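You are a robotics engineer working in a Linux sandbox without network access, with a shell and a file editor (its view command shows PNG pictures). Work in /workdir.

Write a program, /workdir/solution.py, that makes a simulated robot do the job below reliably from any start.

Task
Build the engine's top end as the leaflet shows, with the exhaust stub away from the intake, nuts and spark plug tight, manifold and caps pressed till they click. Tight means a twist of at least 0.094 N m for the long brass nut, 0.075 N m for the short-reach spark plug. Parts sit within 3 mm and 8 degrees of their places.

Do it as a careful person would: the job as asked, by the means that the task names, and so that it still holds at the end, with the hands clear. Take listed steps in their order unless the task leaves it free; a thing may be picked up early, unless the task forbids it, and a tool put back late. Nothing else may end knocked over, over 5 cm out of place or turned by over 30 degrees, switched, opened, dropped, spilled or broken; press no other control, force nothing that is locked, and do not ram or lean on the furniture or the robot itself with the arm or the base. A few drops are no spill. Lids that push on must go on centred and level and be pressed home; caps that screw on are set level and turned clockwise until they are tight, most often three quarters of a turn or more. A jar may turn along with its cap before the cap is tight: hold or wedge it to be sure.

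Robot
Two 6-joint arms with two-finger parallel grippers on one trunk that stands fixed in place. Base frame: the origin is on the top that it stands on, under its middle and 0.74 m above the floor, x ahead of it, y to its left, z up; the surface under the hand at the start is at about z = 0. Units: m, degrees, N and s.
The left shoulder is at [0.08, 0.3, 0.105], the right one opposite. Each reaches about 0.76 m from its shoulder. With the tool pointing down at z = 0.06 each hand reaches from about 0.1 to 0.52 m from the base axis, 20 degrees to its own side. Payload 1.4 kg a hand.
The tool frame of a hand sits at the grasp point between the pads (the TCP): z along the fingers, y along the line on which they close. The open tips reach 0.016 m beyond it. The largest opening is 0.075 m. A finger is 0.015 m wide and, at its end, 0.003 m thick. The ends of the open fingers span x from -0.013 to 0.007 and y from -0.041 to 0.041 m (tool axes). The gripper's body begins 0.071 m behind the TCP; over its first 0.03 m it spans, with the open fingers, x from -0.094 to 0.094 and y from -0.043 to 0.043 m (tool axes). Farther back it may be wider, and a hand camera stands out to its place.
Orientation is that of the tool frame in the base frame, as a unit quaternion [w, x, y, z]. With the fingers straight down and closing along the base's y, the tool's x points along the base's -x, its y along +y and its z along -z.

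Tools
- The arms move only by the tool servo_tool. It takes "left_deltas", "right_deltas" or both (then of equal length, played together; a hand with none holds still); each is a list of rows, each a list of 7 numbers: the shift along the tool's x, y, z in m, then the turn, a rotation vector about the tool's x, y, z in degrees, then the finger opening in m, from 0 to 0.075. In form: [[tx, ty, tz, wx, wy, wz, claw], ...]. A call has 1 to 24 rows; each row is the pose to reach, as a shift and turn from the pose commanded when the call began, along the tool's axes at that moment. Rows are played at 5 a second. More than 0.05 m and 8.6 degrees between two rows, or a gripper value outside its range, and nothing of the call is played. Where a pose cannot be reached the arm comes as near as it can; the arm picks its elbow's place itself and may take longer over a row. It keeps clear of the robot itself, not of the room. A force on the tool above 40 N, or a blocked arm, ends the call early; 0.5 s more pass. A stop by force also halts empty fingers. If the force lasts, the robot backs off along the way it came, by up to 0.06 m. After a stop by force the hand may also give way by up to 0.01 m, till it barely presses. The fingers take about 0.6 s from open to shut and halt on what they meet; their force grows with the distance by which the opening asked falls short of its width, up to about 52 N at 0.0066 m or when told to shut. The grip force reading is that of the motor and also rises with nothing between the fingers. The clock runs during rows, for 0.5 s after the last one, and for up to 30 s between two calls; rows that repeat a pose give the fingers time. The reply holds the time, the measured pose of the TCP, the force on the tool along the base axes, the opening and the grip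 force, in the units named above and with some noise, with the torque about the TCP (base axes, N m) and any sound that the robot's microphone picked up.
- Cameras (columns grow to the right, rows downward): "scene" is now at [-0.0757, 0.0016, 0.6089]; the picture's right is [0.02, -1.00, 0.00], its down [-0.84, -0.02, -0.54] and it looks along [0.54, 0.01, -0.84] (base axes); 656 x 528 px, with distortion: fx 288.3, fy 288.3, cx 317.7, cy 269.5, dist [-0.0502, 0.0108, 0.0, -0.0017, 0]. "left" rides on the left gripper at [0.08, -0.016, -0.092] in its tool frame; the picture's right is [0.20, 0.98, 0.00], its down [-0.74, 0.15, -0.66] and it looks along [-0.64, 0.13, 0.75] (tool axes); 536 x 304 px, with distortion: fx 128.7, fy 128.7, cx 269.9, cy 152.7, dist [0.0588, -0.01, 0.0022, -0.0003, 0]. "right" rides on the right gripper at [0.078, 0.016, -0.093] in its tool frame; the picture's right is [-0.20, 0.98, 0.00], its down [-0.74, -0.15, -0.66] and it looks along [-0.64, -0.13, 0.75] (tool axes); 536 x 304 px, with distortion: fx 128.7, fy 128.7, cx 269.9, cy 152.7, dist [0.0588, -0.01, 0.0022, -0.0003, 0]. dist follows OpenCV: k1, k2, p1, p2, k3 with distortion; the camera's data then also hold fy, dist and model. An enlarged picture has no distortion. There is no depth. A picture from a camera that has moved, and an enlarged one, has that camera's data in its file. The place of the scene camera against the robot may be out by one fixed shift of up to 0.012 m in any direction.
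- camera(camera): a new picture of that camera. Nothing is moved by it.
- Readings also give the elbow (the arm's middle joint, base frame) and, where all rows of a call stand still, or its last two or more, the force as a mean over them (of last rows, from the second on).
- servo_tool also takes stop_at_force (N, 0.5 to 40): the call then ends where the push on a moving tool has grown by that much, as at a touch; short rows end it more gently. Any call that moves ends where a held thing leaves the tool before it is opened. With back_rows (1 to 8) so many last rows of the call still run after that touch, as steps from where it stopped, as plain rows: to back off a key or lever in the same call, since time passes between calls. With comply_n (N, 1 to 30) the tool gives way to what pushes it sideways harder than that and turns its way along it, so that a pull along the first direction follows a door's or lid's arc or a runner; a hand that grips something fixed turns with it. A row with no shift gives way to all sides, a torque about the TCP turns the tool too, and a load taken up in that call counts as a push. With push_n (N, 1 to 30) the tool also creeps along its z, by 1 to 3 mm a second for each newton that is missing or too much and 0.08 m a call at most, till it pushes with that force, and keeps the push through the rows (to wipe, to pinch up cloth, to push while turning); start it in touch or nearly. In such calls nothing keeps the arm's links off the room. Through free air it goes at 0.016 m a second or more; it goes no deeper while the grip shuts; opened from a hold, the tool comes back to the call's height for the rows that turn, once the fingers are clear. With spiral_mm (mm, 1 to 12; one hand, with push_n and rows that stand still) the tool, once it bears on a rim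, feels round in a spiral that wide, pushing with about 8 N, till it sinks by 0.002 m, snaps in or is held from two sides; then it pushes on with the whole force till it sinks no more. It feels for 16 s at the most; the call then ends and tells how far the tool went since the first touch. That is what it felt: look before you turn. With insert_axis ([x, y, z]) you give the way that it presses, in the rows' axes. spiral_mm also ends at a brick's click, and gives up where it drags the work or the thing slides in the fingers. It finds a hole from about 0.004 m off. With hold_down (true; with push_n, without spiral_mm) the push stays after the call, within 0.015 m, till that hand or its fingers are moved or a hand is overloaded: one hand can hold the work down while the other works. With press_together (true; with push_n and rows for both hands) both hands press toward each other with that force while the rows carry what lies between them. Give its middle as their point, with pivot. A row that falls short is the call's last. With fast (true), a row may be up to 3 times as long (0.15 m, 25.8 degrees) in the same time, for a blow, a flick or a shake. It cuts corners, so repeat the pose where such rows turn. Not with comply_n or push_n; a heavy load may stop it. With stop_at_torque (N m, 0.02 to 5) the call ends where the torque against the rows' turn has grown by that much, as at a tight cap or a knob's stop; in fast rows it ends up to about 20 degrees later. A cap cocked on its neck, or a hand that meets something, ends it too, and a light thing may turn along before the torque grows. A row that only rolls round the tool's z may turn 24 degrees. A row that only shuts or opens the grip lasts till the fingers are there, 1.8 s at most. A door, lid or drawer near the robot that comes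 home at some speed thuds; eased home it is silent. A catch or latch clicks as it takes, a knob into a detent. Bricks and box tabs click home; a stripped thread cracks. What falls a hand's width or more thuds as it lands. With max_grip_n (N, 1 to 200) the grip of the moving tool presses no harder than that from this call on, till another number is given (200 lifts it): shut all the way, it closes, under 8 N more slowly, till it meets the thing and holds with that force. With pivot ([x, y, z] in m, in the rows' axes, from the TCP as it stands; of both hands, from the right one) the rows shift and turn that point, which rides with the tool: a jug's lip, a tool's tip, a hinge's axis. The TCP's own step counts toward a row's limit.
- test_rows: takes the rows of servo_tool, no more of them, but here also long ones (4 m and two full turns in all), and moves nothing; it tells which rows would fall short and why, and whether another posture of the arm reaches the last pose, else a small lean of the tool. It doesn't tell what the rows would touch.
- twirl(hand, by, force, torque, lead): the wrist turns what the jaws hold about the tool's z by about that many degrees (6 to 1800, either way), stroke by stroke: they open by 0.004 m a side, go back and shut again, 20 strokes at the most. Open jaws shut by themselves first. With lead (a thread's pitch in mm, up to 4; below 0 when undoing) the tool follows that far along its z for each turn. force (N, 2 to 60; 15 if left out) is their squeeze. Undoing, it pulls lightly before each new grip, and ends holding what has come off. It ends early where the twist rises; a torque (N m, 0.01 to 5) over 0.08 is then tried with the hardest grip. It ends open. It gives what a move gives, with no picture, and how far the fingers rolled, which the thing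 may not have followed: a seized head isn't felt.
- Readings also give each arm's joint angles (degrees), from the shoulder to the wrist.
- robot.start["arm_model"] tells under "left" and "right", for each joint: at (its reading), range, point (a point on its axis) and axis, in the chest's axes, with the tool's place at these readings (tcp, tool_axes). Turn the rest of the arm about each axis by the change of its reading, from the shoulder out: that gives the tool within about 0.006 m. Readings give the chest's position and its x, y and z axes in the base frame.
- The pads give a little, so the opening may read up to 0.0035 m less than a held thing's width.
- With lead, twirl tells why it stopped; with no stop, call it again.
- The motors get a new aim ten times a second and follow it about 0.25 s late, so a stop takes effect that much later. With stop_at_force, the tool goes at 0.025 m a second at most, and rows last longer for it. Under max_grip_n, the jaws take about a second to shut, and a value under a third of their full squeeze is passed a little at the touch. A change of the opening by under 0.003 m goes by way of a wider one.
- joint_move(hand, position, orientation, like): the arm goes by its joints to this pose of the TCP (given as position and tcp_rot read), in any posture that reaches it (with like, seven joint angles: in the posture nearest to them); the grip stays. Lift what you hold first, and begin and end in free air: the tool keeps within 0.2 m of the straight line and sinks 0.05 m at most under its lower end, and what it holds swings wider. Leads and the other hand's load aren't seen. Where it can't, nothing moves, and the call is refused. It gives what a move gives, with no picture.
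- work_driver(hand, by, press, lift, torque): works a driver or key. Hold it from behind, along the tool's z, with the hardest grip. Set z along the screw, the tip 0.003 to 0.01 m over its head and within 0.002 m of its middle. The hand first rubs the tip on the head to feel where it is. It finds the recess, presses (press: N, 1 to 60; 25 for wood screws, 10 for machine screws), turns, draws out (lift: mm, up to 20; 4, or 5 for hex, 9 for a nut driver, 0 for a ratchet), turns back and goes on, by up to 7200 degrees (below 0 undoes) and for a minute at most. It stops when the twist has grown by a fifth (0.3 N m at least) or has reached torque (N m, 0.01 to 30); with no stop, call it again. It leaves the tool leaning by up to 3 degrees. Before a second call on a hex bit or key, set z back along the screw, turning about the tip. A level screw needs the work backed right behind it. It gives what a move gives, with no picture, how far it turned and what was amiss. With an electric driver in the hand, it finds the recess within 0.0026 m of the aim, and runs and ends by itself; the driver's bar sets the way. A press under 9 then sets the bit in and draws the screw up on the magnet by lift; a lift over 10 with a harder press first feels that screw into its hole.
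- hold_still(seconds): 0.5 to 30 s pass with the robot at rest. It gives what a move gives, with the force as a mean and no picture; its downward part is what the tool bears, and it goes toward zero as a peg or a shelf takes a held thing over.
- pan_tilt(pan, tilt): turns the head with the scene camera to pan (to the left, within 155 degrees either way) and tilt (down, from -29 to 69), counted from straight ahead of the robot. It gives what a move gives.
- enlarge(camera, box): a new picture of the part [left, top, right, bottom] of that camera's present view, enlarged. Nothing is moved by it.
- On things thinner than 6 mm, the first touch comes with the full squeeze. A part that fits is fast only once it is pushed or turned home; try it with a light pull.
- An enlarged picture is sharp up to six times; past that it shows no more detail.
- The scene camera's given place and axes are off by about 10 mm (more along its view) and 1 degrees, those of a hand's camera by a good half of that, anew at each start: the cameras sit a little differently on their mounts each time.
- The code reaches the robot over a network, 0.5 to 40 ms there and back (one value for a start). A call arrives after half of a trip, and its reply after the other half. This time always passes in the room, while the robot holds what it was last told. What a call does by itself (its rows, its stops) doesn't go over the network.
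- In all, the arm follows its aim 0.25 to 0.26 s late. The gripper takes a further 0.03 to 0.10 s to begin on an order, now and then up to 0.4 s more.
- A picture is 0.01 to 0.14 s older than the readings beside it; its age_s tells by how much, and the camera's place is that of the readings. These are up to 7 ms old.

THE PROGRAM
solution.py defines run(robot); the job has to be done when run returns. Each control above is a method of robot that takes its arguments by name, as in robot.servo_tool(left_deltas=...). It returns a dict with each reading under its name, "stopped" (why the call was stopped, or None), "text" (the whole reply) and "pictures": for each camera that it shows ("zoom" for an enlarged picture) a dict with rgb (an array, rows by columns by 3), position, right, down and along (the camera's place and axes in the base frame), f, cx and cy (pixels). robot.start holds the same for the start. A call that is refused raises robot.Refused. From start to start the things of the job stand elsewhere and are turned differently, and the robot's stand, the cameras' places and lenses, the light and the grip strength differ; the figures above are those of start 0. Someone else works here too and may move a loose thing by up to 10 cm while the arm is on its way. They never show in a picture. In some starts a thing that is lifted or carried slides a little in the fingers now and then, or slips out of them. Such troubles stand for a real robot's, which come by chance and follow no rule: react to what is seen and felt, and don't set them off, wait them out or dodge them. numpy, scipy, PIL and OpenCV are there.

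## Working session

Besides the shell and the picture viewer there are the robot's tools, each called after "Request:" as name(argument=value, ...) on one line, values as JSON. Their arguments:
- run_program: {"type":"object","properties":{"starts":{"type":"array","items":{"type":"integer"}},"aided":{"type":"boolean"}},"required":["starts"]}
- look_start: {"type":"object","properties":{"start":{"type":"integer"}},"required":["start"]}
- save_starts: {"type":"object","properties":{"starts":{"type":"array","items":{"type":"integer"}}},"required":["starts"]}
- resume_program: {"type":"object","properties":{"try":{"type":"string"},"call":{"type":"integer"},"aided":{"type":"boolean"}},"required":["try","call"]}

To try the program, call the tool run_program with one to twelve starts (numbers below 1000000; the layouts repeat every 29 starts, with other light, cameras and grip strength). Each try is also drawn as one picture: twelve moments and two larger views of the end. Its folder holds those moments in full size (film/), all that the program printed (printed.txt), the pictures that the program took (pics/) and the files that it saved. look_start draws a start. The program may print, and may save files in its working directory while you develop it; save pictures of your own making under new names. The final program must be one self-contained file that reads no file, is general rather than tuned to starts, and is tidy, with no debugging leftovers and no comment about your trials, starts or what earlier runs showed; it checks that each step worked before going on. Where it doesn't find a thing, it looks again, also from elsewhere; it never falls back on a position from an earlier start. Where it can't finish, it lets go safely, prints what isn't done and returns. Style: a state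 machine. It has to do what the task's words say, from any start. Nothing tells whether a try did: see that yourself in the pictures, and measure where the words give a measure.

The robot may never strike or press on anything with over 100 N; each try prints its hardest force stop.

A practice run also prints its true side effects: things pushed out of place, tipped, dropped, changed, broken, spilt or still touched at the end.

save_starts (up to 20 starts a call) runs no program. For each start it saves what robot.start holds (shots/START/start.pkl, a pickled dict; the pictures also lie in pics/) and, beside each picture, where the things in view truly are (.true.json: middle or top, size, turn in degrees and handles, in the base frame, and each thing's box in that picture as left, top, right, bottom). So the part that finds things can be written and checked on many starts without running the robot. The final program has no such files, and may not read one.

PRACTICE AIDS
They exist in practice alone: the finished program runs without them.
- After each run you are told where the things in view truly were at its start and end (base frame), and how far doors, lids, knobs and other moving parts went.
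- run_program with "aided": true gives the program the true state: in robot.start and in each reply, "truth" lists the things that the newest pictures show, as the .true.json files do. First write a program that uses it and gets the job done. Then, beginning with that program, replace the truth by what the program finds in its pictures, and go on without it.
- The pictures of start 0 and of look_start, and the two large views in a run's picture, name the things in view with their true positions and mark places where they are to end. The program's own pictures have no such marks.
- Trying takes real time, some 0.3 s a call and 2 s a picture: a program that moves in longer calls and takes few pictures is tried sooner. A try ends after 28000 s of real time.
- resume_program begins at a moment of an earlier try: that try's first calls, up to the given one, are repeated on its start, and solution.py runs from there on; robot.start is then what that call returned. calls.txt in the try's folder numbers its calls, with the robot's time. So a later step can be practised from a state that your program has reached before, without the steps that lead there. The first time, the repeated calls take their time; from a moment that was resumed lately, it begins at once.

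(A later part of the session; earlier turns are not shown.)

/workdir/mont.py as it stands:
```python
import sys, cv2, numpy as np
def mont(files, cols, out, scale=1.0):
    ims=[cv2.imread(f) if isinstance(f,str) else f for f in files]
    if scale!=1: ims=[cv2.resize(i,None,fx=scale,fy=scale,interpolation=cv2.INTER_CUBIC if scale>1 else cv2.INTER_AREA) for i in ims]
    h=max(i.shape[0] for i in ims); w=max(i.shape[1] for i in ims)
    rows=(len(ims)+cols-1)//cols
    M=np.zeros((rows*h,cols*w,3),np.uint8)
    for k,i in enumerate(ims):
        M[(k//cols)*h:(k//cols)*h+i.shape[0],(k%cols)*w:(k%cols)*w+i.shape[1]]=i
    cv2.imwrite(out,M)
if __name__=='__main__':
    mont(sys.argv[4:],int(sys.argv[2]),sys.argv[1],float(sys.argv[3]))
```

View /workdir/tmp/a.png

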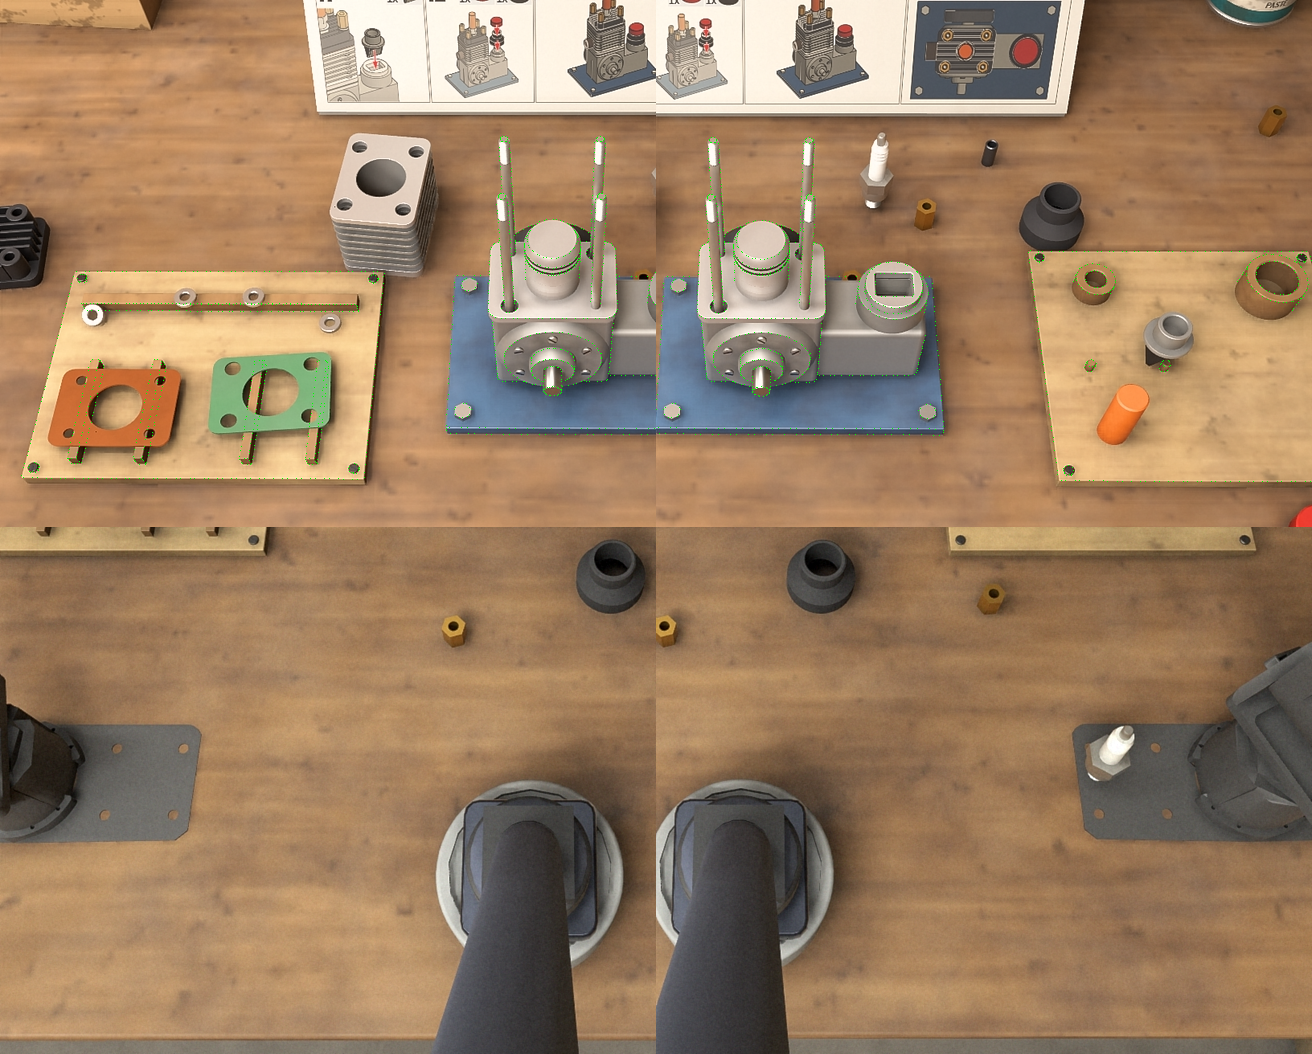

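```bash
cd /workdir; ls; ls src dev; wc -l src/*
```

```text
dev
kin0.py
lt.py
mont.py
mp.py
pics
runs
shots
solution.py
src
start0
tmp
dev:
__pycache__
ba1.py
ba2.pkl
ba2.py
ba3.pkl
ba3.py
ba4.py
bal.py
base0.py
cal1.py
cal2.py
du.py
f1.py
f2.pkl
f2.py
mos.py

src:
a_geometry.py
c_vision.py
d_kinematics.py
  197 src/a_geometry.py
  150 src/c_vision.py
   63 src/d_kinematics.py
  410 total
```

```bash
cd /workdir; cat src/a_geometry.py src/c_vision.py
```

```text
"""Builds the top end of the engine. Lengths are in millimetres, angles in degrees."""
import itertools
import math

import cv2
import numpy as np

cv2.setNumThreads(1)


# ---------------------------------------------------------------- poses

def rot(vector):
    """The rotation matrix of a rotation vector."""
    return cv2.Rodrigues(np.radians(np.asarray(vector, float)))[0]


def rotvec(R):
    return np.degrees(cv2.Rodrigues(np.ascontiguousarray(R[:3, :3]))[0][:, 0])


def pose(R=None, p=(0, 0, 0)):
    T = np.eye(4)
    T[:3, 3] = p
    if R is not None:
        T[:3, :3] = R[:3, :3]
    return T


def shift(x=0.0, y=0.0, z=0.0):
    return pose(None, (x, y, z))


def turn(axis, angle):
    """A turn about the x, y or z axis (0, 1, 2)."""
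    i, j = (axis + 1) % 3, (axis + 2) % 3
    T = np.eye(4)
    T[i, i] = T[j, j] = math.cos(math.radians(angle))
    T[j, i] = math.sin(math.radians(angle))
    T[i, j] = -T[j, i]
    return T


def inv(T):
    return pose(T[:3, :3].T, -T[:3, :3].T @ T[:3, 3])


def apply(T, points):
    return np.asarray(points) @ T[:3, :3].T + T[:3, 3]


def unit(v):
    return v / (np.linalg.norm(v, axis=-1, keepdims=True) + 1e-12)


def norm(v):
    return float(np.linalg.norm(v))


def nudged(T, step):
    """T shifted by step[:3] and turned about its own origin by step[3:], both in outer axes."""
    return pose(rot(step[3:6]) @ T[:3, :3], T[:3, 3] + step[:3])


def gap(A, B):
    """The step that nudges A onto B."""
    return np.r_[B[:3, 3] - A[:3, 3], rotvec(B[:3, :3] @ A[:3, :3].T)]


def yaw_of(T):
    return math.degrees(math.atan2(T[1, 0] - T[0, 1], T[0, 0] + T[1, 1]))


def tilt_of(T):
    return math.degrees(math.acos(max(-1.0, min(1.0, T[2, 2]))))


def wrap(angle, period=360.0):
    return (angle + period / 2) % period - period / 2


# ---------------------------------------------------------------- shapes

def circle(radius, z, sides=24):
    a = (np.arange(sides) + 0.5) * 2 * np.pi / sides
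    return np.c_[radius * np.cos(a), radius * np.sin(a), np.full(sides, z)]


def oblong(length, width, z, corner=0.0):
    arc = np.radians([0, 22.5, 45, 67.5, 90] if corner else [45])
    points = [(sx * (length / 2 - corner) + corner * math.cos(a), sy * (width / 2 - corner) + corner * math.sin(a), z)
              for k, (sx, sy) in enumerate(((1, 1), (-1, 1), (-1, -1), (1, -1))) for a in arc + k * np.pi / 2]
    return np.array(points)


class Shape:
    """Four-cornered faces, and points along their edges with the normals on either side."""

    def __init__(self, faces, edges):
        self.faces = faces
        self.normals = unit(np.cross(faces[:, 2] - faces[:, 0], faces[:, 3] - faces[:, 1]))
        self.edges = edges

    def __add__(self, other):
        return Shape(np.concatenate([self.faces, other.faces]), np.concatenate([self.edges, other.edges]))

    def __radd__(self, other):
        return self

    def moved(self, T):
        edges = self.edges @ T[:3, :3].T
        edges[:, 0] += T[:3, 3]
        faces = apply(T, self.faces)
        return Shape(faces if np.linalg.det(T) > 0 else faces[:, ::-1], edges)

    def at(self, x=0.0, y=0.0, z=0.0):
        return self.moved(shift(x, y, z))

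    def where(self, keep):
        """The same body with only those edge points for which keep(x, y, z) holds."""
        return Shape(self.faces, self.edges[keep(*self.edges[:, 0].T)])

    def blank(self):
        return Shape(self.faces, self.edges[:0])


def loft(rings, step=2.5):
    """The skin over anticlockwise rings that run up the outside of a body."""
    rings = np.array(rings, float)
    after = np.roll(rings, -1, 1)
    faces = np.stack([rings[:-1], after[:-1], after[1:], rings[1:]], 2)
    normals = unit(np.cross(faces[:, :, 2] - faces[:, :, 0], faces[:, :, 3] - faces[:, :, 1]))
    first = 0 if np.allclose(rings[0], rings[-1]) else 1
    lines = [np.stack([rings[:-1], after[:-1], np.roll(normals, 1, 0), normals], 2)[first:],
             np.stack([rings[:-1], rings[1:], np.roll(normals, 1, 1), normals], 2)]
    lines = np.concatenate([each.reshape(-1, 4, 3) for each in lines])
    lines = lines[(lines[:, 2] * lines[:, 3]).sum(1) < 0.9995]
    counts = np.ceil(np.linalg.norm(lines[:, 1] - lines[:, 0], axis=1) / step).astype(int)
    edges = np.repeat(lines, counts, 0)
    along = np.concatenate([(np.arange(n) + 0.5) / n for n in counts])
    edges[:, 1] -= edges[:, 0]
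    edges[:, 0] += along[:, None] * edges[:, 1]
    edges[:, 1] = unit(edges[:, 1])
    return Shape(faces.reshape(-1, 4, 3), edges)


def lathe(profile, sides=24, step=2.5):
    return loft([circle(r, z, sides) for r, z in profile], step)


def prism(ring, top, step=2.5):
    up = np.array([0, 0, top - ring[0, 2]])
    middle = np.broadcast_to(ring.mean(0), ring.shape)
    return loft([middle, ring, ring + up, middle + up], step)


def block(length, width, bottom, top, corner=0.0, step=2.5):
    return prism(oblong(length, width, bottom, corner), top, step)


def rim(ring, step=2.5):
    """The edge of a hole in a face that looks up."""
    edges = prism(ring - (0, 0, 1), ring[0, 2], step).edges
    edges = edges[edges[:, 0, 2] > ring[0, 2] - 0.01]
    edges[:, 2], edges[:, 3] = (0, 0, 1), (0, 0, 0.5)
    return Shape(np.zeros((0, 4, 3)), edges)


def hidden(points, eye, bodies, slack=0.7):
    """Which of the points lie behind one of the bodies, each a (shape, pose), as seen from the eye."""
    rays = (points - eye).astype(np.float32)
    rays *= 1 - slack / np.linalg.norm(rays, axis=1, keepdims=True)
    covered = np.zeros(len(points), bool)
    for shape, T in bodies:
        faces = shape.faces - apply(inv(T), eye)
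        depth = (faces[:, 0] * shape.normals).sum(1)
        front = depth < 0
        faces = faces[front]
        own = rays @ T[:3, :3].astype(np.float32)
        inside = own @ (shape.normals[front] / depth[front, None]).T.astype(np.float32) > 1
        walls = np.cross(faces, np.roll(faces, -1, 1)).astype(np.float32)
        for k in range(4):
            inside &= own @ walls[:, k].T <= 0
        covered |= inside.any(1)
    return covered


def outline(shape, T, eye, others=(), most=500):
    """The edge points of a shape that show from the eye, and their directions, in the shape's frame."""
    point, along, first, second = shape.edges.transpose(1, 0, 2)
    sight = apply(inv(T), eye) - point
    a, b = (first * sight).sum(1) > 0, (second * sight).sum(1) > 0
    chosen = np.flatnonzero((a != b) | (a & ((first * second).sum(1) < 0.85)))
    if len(chosen) > most:
        chosen = chosen[np.linspace(0, len(chosen) - 1, most).astype(int)]
    chosen = chosen[~hidden(apply(T, point[chosen]), eye, [(shape, T), *others])]
    return point[chosen], along[chosen]


# ---------------------------------------------------------------- pictures

class View:
    """A picture with the pose T of its camera (x to the right, y down, z along the view)."""

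    def __init__(self, picture):
        self.rgb = np.ascontiguousarray(picture["rgb"], np.uint8)
        self.height, self.width = self.rgb.shape[:2]
        self.f = float(picture["f"])
        self.centre = np.array([picture["cx"], picture["cy"]], float)
        self.dist = picture.get("dist")
        u, _, vt = np.linalg.svd(np.array([picture[k] for k in ("right", "down", "along")], float).T)
        self.read = pose(u @ vt, 1000 * np.asarray(picture["position"], float))
        self.T = self.read
        self._tones = self._fields = None

    @property
    def eye(self):
        return self.T[:3, 3]

    def pixels(self, local):
        """The pixels of points given in the camera's frame."""
        xy = local[..., :2] / np.maximum(local[..., 2:], 1e-3)
        if self.dist is not None:
            k1, k2, p1, p2 = self.dist[:4]
            x, y = np.clip(xy[..., 0], -9, 9), np.clip(xy[..., 1], -9, 9)
            r2 = np.minimum(x * x + y * y, 5.0)
            grow = 1 + k1 * r2 + k2 * r2 * r2
            xy = np.stack([x * grow + 2 * p1 * x * y + p2 * (r2 + 2 * x * x),
                           y * grow + 2 * p2 * x * y + p1 * (r2 + 2 * y * y)], -1)
        return xy * self.f + self.centre

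    def project(self, points):
        return self.pixels(apply(inv(self.T), points))

    def shows(self, uv, border=3):
        return ((uv >= border) & (uv <= (self.width - 1 - border, self.height - 1 - border))).all(-1)

    def rays(self, uv):
        xy = (np.asarray(uv, float) - self.centre) / self.f
        return np.concatenate([xy, np.ones_like(xy[..., :1])], -1) @ self.T[:3, :3].T

    def on_level(self, uv, z):
        """Where the rays of an enlarged picture meet the level z."""
        ray = self.rays(uv)
        return self.eye + ray * (z - self.eye[2]) / ray[..., 2:]

    @property
    def tones(self):
        if self._tones is None:
            self._tones = cv2.GaussianBlur(np.log(self.rgb.astype(np.float32) + 25), (0, 0), 0.8)
        return self._tones

    @property
    def fields(self):
        """For eight directions, how clearly an edge with that normal passes each pixel."""
        if self._fields is None:
            gx, gy = (cv2.Sobel(self.tones, cv2.CV_32F, k, 1 - k, scale=1 / 8) for k in (1, 0))
            total = np.ones((1, 3), np.float32)
            xx, yy, xy = (cv2.transform(each, total) for each in (gx * gx, gy * gy, gx * gy))
            power = xx + yy + 1e-9
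            strength = power / (power + EDGE ** 2)
            c, s = (xx - yy) / power, 2 * xy / power
            self._fields = []
            for k in range(8):
                match = np.maximum(c * math.cos(k * math.pi / 4) + s * math.sin(k * math.pi / 4), 0)
                field = cv2.GaussianBlur(strength * match * match, (0, 0), 1.0)
                self._fields.append(field - 0.6 * cv2.blur(field, (13, 13)))
        return self._fields

    def trace(self, T, points, along):
        """The pixels and picture normals of edge points whose frame has the pose T in the camera's."""
        uv = self.pixels(apply(T, points))
        direction = unit(self.pixels(apply(T, points + 0.2 * along)) - uv)
        return uv, direction[:, ::-1] * (1, -1)

    def slide(self, uv, normal, reach):
        """How well the edge points match the picture for each shift of up to reach pixels."""
        size = 2 * reach + 1
        score = np.zeros((size, size), np.float32)
        bins = np.round(np.arctan2(normal[:, 1], normal[:, 0]) * 8 / np.pi).astype(int) % 8
        for (u, v), k in zip((np.round(uv).astype(int) - reach).tolist(), bins.tolist()):
            a, b = max(-u, 0), max(-v, 0)
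            patch = self.fields[k][v + b:max(v + size, 0), u + a:max(u + size, 0)]
            score[b:b + patch.shape[0], a:a + patch.shape[1]] += patch
        return score / max(len(uv), 1)

    def crossings(self, uv, normal, reach):
        """The places and strengths of the edges that cross each normal."""
        steps = np.arange(-reach - 2, reach + 3, dtype=np.float32)
        line = uv[:, None] + steps[None, :, None] * normal[:, None]
        side = normal[:, None, ::-1] * (1, -1)
        left, right = (cv2.remap(self.tones, (line + k * side).astype(np.float32), None, cv2.INTER_LINEAR,
                                 borderMode=cv2.BORDER_REPLICATE) for k in (-1, 1))
        both = left + right
        across = (((both[:, 2:] - both[:, :-2]) / 4) ** 2).sum(2)
        lengthwise = (((left - right)[:, 2:-2] / 2) ** 2).sum(2)
        slope = np.sqrt(across)
        before, here, beyond = slope[:, :-2], slope[:, 1:-1], slope[:, 2:]
        peak = (here >= before) & (here > beyond)
        place = steps[2:-2] + peak * (beyond - before) / (2 * np.abs(2 * here - before - beyond) + 1e-9)
        return place, peak * here ** 2 / (here ** 2 + 5 * lengthwise + EDGE ** 2)


EDGE = 0.035


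class Fit:
    """Draws modelled edges onto those of pictures.

    Each sighting is (view, points, directions, place); place(x) gives the points' frame in the camera's
    for the unknowns x, which start at zero with the given spread."""

    def __init__(self, sightings, spread, reach=6, start=None):
        spread = np.asarray(spread, float)
        self.prior = np.linalg.inv(spread) if spread.ndim == 2 else np.diag(1 / spread ** 2)
        self.x = np.zeros(len(spread)) if start is None else np.array(start, float)
        self.sightings = sightings
        self.score, self.count, self.information = 0.0, 0, 0 * self.prior
        for width in (reach, max(3, reach // 2), 3):
            self._refine(width)

    def _refine(self, reach):
        slopes, places, strengths = [], [], []
        for view, points, along, place in self.sightings:
            uv, normal = view.trace(place(self.x), points, along)
            seen = view.shows(uv)
            if seen.any():
                uv, normal, points = uv[seen], normal[seen], points[seen]
                moves = [view.pixels(apply(place(self.x + 0.02 * e), points)) - uv for e in np.eye(len(self.x))]
                slopes.append((np.array(moves) * normal).sum(2).T / 0.02)
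                found = view.crossings(uv, normal, reach)
                places.append(found[0])
                strengths.append(found[1])
        if not slopes:
            return
        J, place, strength = (np.concatenate(each) for each in (slopes, places, strengths))
        step = np.zeros(len(self.x))
        for sigma in np.geomspace(reach / 2, max(0.7, reach / 6), 6):
            share = strength * np.exp(-0.5 * ((place - (J @ step)[:, None]) / sigma) ** 2)
            total = share.sum(1) + 1e-9
            weight = total / (total + 0.3) / (1 + sigma ** 2)
            self.information = J.T @ (J * weight[:, None])
            pull = J.T @ (weight * (share * place).sum(1) / total)
            step = np.linalg.solve(self.information + self.prior, pull - self.prior @ self.x)
        self.x = self.x + step
        self.support = (strength * np.exp(-0.5 * ((place - (J @ step)[:, None]) / 1.2) ** 2)).max(1)
        self.score, self.count = float(self.support.mean()), len(J)
```

```bash
cd /workdir; cat src/d_kinematics.py dev/du.py dev/bal.py dev/base0.py solution.py
```

```text
# ---------------------------------------------------------------- kinematics

SIDE = {"left": 1, "right": -1}
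DOWN = pose(np.diag([-1.0, 1.0, -1.0]))
FLANGE = pose(np.array([[0, 0, 1.0], [0, 1, 0], [-1, 0, 0]]), (166.3, 0, -44))
AXES = (2, 1, 1, 1, 2, 0)
LINKS = ((0, 0, 0), (20, 0, 0), (0, 0, 264), (245, 0, 60), (74, 0, 0), (0, 0, 0))
MASSES = ((1, 1.3, (0, 0, 132)), (2, 0.9, (122, 0, 54)), (3, 0.47, (60, 0, 50)), (4, 0.4, (10, 0, 0)),
          (5, 0.6, (65, 0, -3)))


def foot(hand):
    return np.array([60.0, 300.0 * SIDE[hand], 105.0])


def chain(hand, q):
    """The frames of the six links and of the tool."""
    frames, T = [], shift(*foot(hand))
    for axis, link, angle in zip(AXES, LINKS, q):
        joint = turn(axis, angle)
        joint[:3, 3] = link
        T = T @ joint
        frames.append(T)
    return frames + [T @ FLANGE]


def joints(hand, T):
    """The joint angles for a tool pose, or None beyond the arm's length."""
    wrist = T @ inv(FLANGE)
    x, y, z = wrist[:3, 3] - foot(hand)
    swing = math.degrees(math.atan2(y, x))
    M = turn(2, -swing) @ wrist
    sway, pitch = math.asin(max(-1, min(1, M[1, 0]))), math.atan2(-M[2, 0], M[0, 0])
    roll = math.atan2(-M[1, 2], M[1, 1])
    out, up = math.hypot(x, y) - 20 - 74 * math.cos(pitch), z + 74 * math.sin(pitch)
    upper, fore = 264, math.hypot(245, 60)
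    cosine = (out * out + up * up - upper * upper - fore * fore) / (2 * upper * fore)
    if abs(cosine) > 1:
        return None
    bend = math.acos(cosine)
    shoulder = math.atan2(out, up) - math.atan2(fore * math.sin(bend), upper + fore * cosine)
    elbow = bend - math.atan2(245, 60)
    return np.r_[swing, np.degrees([shoulder, elbow, pitch - shoulder - elbow, sway, roll])]


def leeway(q):
    """How far the joints are from their nearest end."""
    if q is None:
        return -99.0
    return float(min((q - (-148, -88, -72, -88, -88, -118)).min(), ((148, 118, 85, 88, 88, 118) - q).min()))


def burden(frames, load):
    """The torques (N m) that gravity puts on the joints with a load (kg) in the hand."""
    torque = np.zeros(6)
    for link, mass, centre in (*MASSES, (6, load, (0, 0, 15))):
        x, y, _ = apply(frames[link], centre)
        for j in range(1, min(link, 5) + 1):
            axis, origin = frames[j][:3, AXES[j]], frames[j][:3, 3]
            torque[j] += 0.00981 * mass * (axis[1] * (x - origin[0]) - axis[0] * (y - origin[1]))
    return torque
import numpy as np, json, glob, cv2, pickle
np.set_printoptions(precision=4,suppress=True,linewidth=170)
def rundir(run): return '/workdir/runs/%03d_start%d'%run if isinstance(run,tuple) else sorted(glob.glob(f'/workdir/runs/{run}*'))[0]
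def load(run,n):
    f=glob.glob(f'{rundir(run)}/pics/{int(n):03d}_*.png')[0]
    c={k:(np.array(v) if isinstance(v,list) else v) for k,v in json.load(open(f[:-4]+'.json')).items()}
    c['rgb']=cv2.imread(f)[:,:,::-1].copy(); return c
def log(run): return pickle.load(open(rundir(run)+'/log.pkl','rb'))
def ray(c,u,v): return c['along']+c['right']*(u-c['cx'])/c['f']+c['down']*(v-c['cy'])/c['f']
def hit(c,u,v,val,ax=2):
    d=ray(c,u,v); return c['position']+d*(val-c['position'][ax])/d[ax]
def src(*names):
    import __main__
    for f in sorted(glob.glob('/workdir/src/*.py')):
        if not names or f.split('/')[-1][0] in names[0]:
            exec(compile(open(f).read(),f,'exec'),__main__.__dict__)
def draw(view,items,scale=2,im=None,crop=None):
    im=cv2.resize(view.rgb[:,:,::-1],None,fx=scale,fy=scale,interpolation=cv2.INTER_CUBIC) if im is None else im
    cols=[(0,255,0),(0,0,255),(255,0,255),(255,255,0),(0,255,255)]
    for k,uv in enumerate(items):
        for u,v in (np.asarray(uv)+0.5)*scale-0.5:
            if abs(u)<1e4 and abs(v)<1e4: cv2.circle(im,(int(round(u)),int(round(v))),1 if scale>1 else 0,cols[k%5],-1)
    return im
import sys; sys.path.insert(0,'/workdir')
from mont import mont
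def pics(run):
    fs=sorted((int(f.split('/')[-1].split('_')[0]) for f in glob.glob(rundir(run)+'/pics/*.png') if '/000_' not in f))
    return [(n,e) for n,e in zip(fs,[l for l in log(run) if l['pics']])]
def tool(e,h):
    from scipy.spatial.transform import Rotation
    w,x,y,z=e[h+'_tcp_rot']; T=np.eye(4); T[:3,:3]=Rotation.from_quat([x,y,z,w]).as_matrix(); T[:3,3]=1000*np.array(e[h+'_position']); return T
# generic bundle adjustment of shape parameters and poses (exec'd after src)
def vis_idx(shape,T,eye,others=(),most=1500):
    point, along, first, second = shape.edges.transpose(1, 0, 2)
    sight = apply(inv(T), eye) - point
    a, b = (first * sight).sum(1) > 0, (second * sight).sum(1) > 0
    ch = np.flatnonzero((a != b) | (a & ((first * second).sum(1) < 0.85)))
    if len(ch)>most: ch=ch[np.linspace(0,len(ch)-1,most).astype(int)]
    return ch[~hidden(apply(T, point[ch]), eye, [(shape, T), *others])]
def bundle(make,P,views,fixed=(),reaches=(6,4,3,3,3),others=lambda v:(),sp=3):
    P={k:v+0.00137*(1+i%5) for i,(k,v) in enumerate(P.items())}
    keys=[k for k in P if k not in fixed]; n=len(keys)
    for reach in reaches:
        S=make(**P); dS=[]
        for k in keys:
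            for e in (1e-4,-1e-4):
                S2=make(**{**P,k:P[k]+e})
                if len(S2.edges)==len(S.edges): break
            dS.append((S2.edges[:,0]-S.edges[:,0])/e)
        Js,pl,st=[],[],[]
        for i,v in enumerate(views):
            ch=vis_idx(S,np.eye(4),v.eye,others(v)); uv,nm=v.trace(inv(v.T),S.edges[ch,0],S.edges[ch,1]); ok=v.shows(uv); ch,uv,nm=ch[ok],uv[ok],nm[ok]; p=S.edges[ch,0]
            J=np.zeros((len(ch),n+6*len(views)))
            for j in range(n): J[:,j]=((v.project(p+0.01*dS[j][ch])-uv)*nm).sum(1)/0.01
            for j in range(6): J[:,n+6*i+j]=((v.pixels(apply(inv(nudged(v.T,0.01*np.eye(6)[j])),p))-uv)*nm).sum(1)/0.01
            a,b=v.crossings(uv,nm,reach); Js.append(J);pl.append(a);st.append(b)
        J,pl,st=map(np.concatenate,(Js,pl,st)); step=np.zeros(J.shape[1])
        for sg in np.geomspace(reach/2,max(0.7,reach/6),6):
            sh=st*np.exp(-0.5*((pl-(J@step)[:,None])/sg)**2); t=sh.sum(1)+1e-9; w=t/(t+0.3)
            step=np.linalg.solve(J.T@(J*w[:,None])+np.eye(len(step))/sp**2,J.T@(w*(sh*pl).sum(1)/t))
        for j,k in enumerate(keys): P[k]+=step[j]
        for i,v in enumerate(views): v.T=nudged(v.T,step[n+6*i:n+6*i+6])
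    print({k:round(float(v),1) for k,v in P.items()}, 'support',round(w.mean(),2))
    return P
def locate(v,S,others=(),reach=50,rolls=(-6,-3,0,3,6),zooms=(-20,0,20),centre=(0,0,60)):
    p,a=outline(S,np.eye(4),v.eye,others,900); C=[]
    d=unit(np.array(centre)-v.eye)
    for r in rolls:
        for z in zooms:
            T=nudged(v.T,np.r_[d*z,d*r]); uv,nm=v.trace(inv(T),p,a); sc=v.slide(uv,nm,reach); j,i=np.unravel_index(sc.argmax(),sc.shape)
            C.append((sc.max(),T,np.array([i,j])-reach))
    best=None
    for s,T,sh in sorted(C,key=lambda c:-c[0])[:6]:
        z=apply(inv(T),centre)[2]; T=T@shift(*(-sh*z/v.f))
        f=Fit([(v,p,a,lambda x:inv(nudged(T,x)))],[20]*3+[5]*3,12)
        if best is None or f.score>best[0]: best=(f.score,nudged(T,f.x))
    v.T=best[1]; return best[0]
def over(v,S,scale=2,others=()):
    return draw(v,[v.project(outline(S,np.eye(4),v.eye,others,2500)[0])],scale)
import numpy as np, pickle, time
from scipy.spatial.transform import Rotation
def rot(v): return Rotation.from_rotvec(np.asarray(v,float)).as_matrix()
def rotvec(R): return Rotation.from_matrix(R).as_rotvec()
def Rx(d): return rot([np.radians(d),0,0])
def Ry(d): return rot([0,np.radians(d),0])
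def Rz(d): return rot([0,0,np.radians(d)])
def pose(R=None,p=(0,0,0)):
    T=np.eye(4); T[:3,3]=p
    if R is not None: T[:3,:3]=R
    return T
inv=np.linalg.inv
SIDE={'left':1,'right':-1}
DOWN=np.diag([-1.,1,-1])
TOOL=pose(np.array([[0,0,1.],[0,1,0],[-1,0,0]]),[0.1663,0,-0.044])
def qstd(hand,j):
    s=SIDE[hand]
    return np.array([-s*j[0],j[1],j[3]-90,j[4],s*(j[5]-90),-s*j[6]])
def frames(hand,q):
    T=pose(Rz(q[0]),[0.06,0.3*SIDE[hand],0.105]); out=[T]
    for R,p in ((Ry(q[1]),[0.02,0,0]),(Ry(q[2]),[0,0,0.264]),(Ry(q[3]),[0.245,0,0.06]),(Rz(q[4]),[0.074,0,0]),(Rx(q[5]),[0,0,0])):
        T=T@pose(R,p); out.append(T)
    return out+[T@TOOL]
def fk(hand,q): return frames(hand,q)[-1]
def ik(hand,T):
    F=T@inv(TOOL); w=F[:3,3]-[0.06,0.3*SIDE[hand],0.105]
    a=np.degrees(np.arctan2(w[1],w[0])); M=Rz(-a)@F[:3,:3]
    q5=np.degrees(np.arcsin(M[1,0])); ph=np.arctan2(-M[2,0],M[0,0])
    N=Rz(-q5)@Ry(-np.degrees(ph))@M; q6=np.degrees(np.arctan2(N[2,1],N[1,1]))
    r=np.hypot(w[0],w[1])-0.02-0.074*np.cos(ph); h=w[2]+0.074*np.sin(ph)
    L1,L2=0.264,np.hypot(0.245,0.06); c=(r*r+h*h-L1*L1-L2*L2)/(2*L1*L2)
    if abs(c)>1: return None
    b=np.arccos(c); q2=np.arctan2(r,h)-np.arctan2(L2*np.sin(b),L1+L2*np.cos(b))
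    q3=b-np.arctan2(0.245,0.06)
    return np.array([a,np.degrees(q2),np.degrees(q3),np.degrees(ph-q2-q3),q5,q6])
def margin(hand,T):
    q=ik(hand,T)
    if q is None: return -99
    lo=np.array([-173 if hand=='left' else -148,-88,-70,-88,-88,-118]); hi=np.array([148 if hand=='left' else 173,118,85,88,88,118])
    return min((q-lo).min(),(hi-q).min())
class Rig:
    def __init__(s,robot):
        s.robot=robot; s.r=robot.start; s.log=[]; s.claw={'left':0.075,'right':0.075}; s.n=0
    def T(s,hand):
        w,x,y,z=s.r[hand+'_tcp_rot']
        return pose(Rotation.from_quat([x,y,z,w]).as_matrix(),s.r[hand+'_position'])
    def q(s,hand): return qstd(hand,s.r[hand+'_joint angles'])
    def call(s,name,**k):
        r=getattr(s.robot,name)(**k); s.n+=1
        if 'time' in r: s.r=r
        e={a:b for a,b in s.r.items() if a not in('pictures','truth')}; e['call']=(name,k); e['n']=s.n; e['tag']=getattr(s,'tag',None); e['truth']=r.get('truth'); e['text']=r['text']
        e['pics']={c:{a:b for a,b in p.items() if a!='rgb'} for c,p in r['pictures'].items()}
        s.log.append(e); pickle.dump(s.log,open('log.pkl','wb'))
        return r
    def play(s,hand,poses,**k):
        T0=s.T(hand)
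        while poses:
            rows=[]
            for T in poses[:24]:
                D=inv(T0)@T; rows.append([*map(float,D[:3,3]),*map(float,np.degrees(rotvec(D[:3,:3]))),s.claw[hand]])
            T0=poses[:24][-1]; poses=poses[24:]
            r=s.call('servo_tool',**{hand+'_deltas':rows},**k)
        return r
    def line(s,hand,T,step=0.045,**k):
        A=s.T(hand); v=rotvec(A[:3,:3].T@T[:3,:3]); d=T[:3,3]-A[:3,3]
        n=int(max(np.linalg.norm(d)/step,np.degrees(np.linalg.norm(v))/8.3))+1
        return s.play(hand,[pose(A[:3,:3]@rot(v*i/n),A[:3,3]+d*i/n) for i in range(1,n+1)],**k)
    def joints(s,hand,q1):
        q0=s.q(hand)
        for n in range(1,200):
            P=[fk(hand,q0+(q1-q0)*i/n) for i in range(n+1)]
            if all(np.linalg.norm(a[:3,3]-b[:3,3])<0.045 and np.linalg.norm(rotvec(a[:3,:3].T@b[:3,:3]))<0.14 for a,b in zip(P,P[1:])): break
        return s.play(hand,P[1:])
def project(c,P):
    d=np.atleast_2d(P)-c['position']; z=d@c['along']; x=d@c['right']/z; y=d@c['down']/z
    if 'dist' in c:
        k1,k2,p1,p2,k3=c['dist']; r2=x*x+y*y; g=1+k1*r2+k2*r2*r2
        x,y=x*g+2*p1*x*y+p2*(r2+2*x*x),y*g+p1*(r2+2*y*y)+2*p2*x*y
    return np.c_[x*c['f']+c['cx'],y*c['f']+c['cy']]
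def zoom_at(rig,cam,c,P,k):
    h,w=c['rgb'].shape[:2]; u,v=project(c,P)[0]; a,b=w/k/2,h/k/2
    u=np.clip(u,a,w-a); v=np.clip(v,b,h-b)
    return rig.call('enlarge',camera=cam,box=[float(u-a),float(v-b),float(u+a),float(v+b)])
import sys; sys.path.insert(0,'/workdir/dev')
from base0 import *
import cv2
def run(robot):
    rig=Rig(robot)
    C={h:robot.start['pictures'][h] for h in SIDE}; T0={h:rig.T(h) for h in SIDE}
    def hz(h,P,k): zoom_at(rig,h,C[h],(T0[h]@inv(rig.T(h))@np.r_[P,1])[:3],k)
    rig.call('pan_tilt',pan=0,tilt=64)
    for h in ('left','right'):
        rig.joints(h,np.array([0,-5,0,70,0,0.]))
        for w in (0.010,0.040,0.070):
            rig.claw[h]=w; rig.play(h,[rig.T(h)]*2); rig.tag=('own',h,w)
            hz(h,(rig.T(h)@[-0.005,0,-0.025,1])[:3],2.3)
        rig.joints(h,np.array([SIDE[h]*105,5,-5,70,0,0.]))
    rig.tag=('full',); c=rig.call('camera',camera='scene')['pictures']['scene']
    k=1050/c['f']; a,b=656/k,528/k
    uv=project(c,np.array([[0.68,0,0],[-0.07,0,0]])); v0,v1=max(uv[0,1],0),min(uv[1,1],528)
    for v in np.linspace(v0,v1-b,3):
        for u in np.linspace(max(0,c['cx']-0.95*c['f']),min(656,c['cx']+0.95*c['f'])-a,4):
            rig.tag=('tile',); rig.call('enlarge',camera='scene',box=[float(u),float(v),float(u+a),float(v+b)])
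    im=c['rgb'].astype(float); m=((im[...,2]>1.35*im[...,0])&(im[...,2]>60)).astype(np.uint8)
    v,u=np.nonzero(m); K=np.array([[c['f'],0,c['cx']],[0,c['f'],c['cy']],[0,0,1]])
    x=cv2.undistortPoints(np.c_[u,v].astype(float)[:,None],K,c['dist'])[:,0]
    d=c['along']+x[:,:1]*c['right']+x[:,1:]*c['down']; P=c['position']+d*((0.008-c['position'][2])/d[:,2:])
    P=P[(P[:,0]<0.44)&(abs(P[:,1])<0.3)&(P[:,0]>0.1)]
    E=np.array([np.percentile(P[:,0],1)+0.064,np.percentile(P[:,1],99)-0.069,0])
    rig.tag=('engine','scene',E); zoom_at(rig,'scene',c,E+[0,-0.02,0.09],1400/c['f'])
    for h in ('right','left'):
        s=SIDE[h]; a=np.degrees(np.arctan2(E[1]-0.3*s,E[0]-0.06))
        rig.joints(h,np.array([0,-10,0,70,0,0.]))
        for (back,side,z,pitch,roll,sway) in [(0.03,0,0.23,25,0,0),(0.0,0.02,0.24,20,-70,0),(0.0,-0.02,0.24,20,70,0),(0.06,0,0.25,50,0,20),(0.05,0,0.27,40,30,-25),(0.13,0,0.15,12,0,0),(0.12,0,0.15,25,40*s,0)]:
            T=pose(Rz(a)@Ry(-pitch)@Rx(sway)@Rz(roll)@DOWN,E+Rz(a)@[-back,side,z])
            if margin(h,T)<0: continue
            rig.joints(h,ik(h,T)); rig.line(h,T); rig.tag=('engine',h,E,T)
            hz(h,E+[0,-0.015,0.08],2)
        rig.joints(h,np.array([0,-10,0,70,0,0.]))
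```

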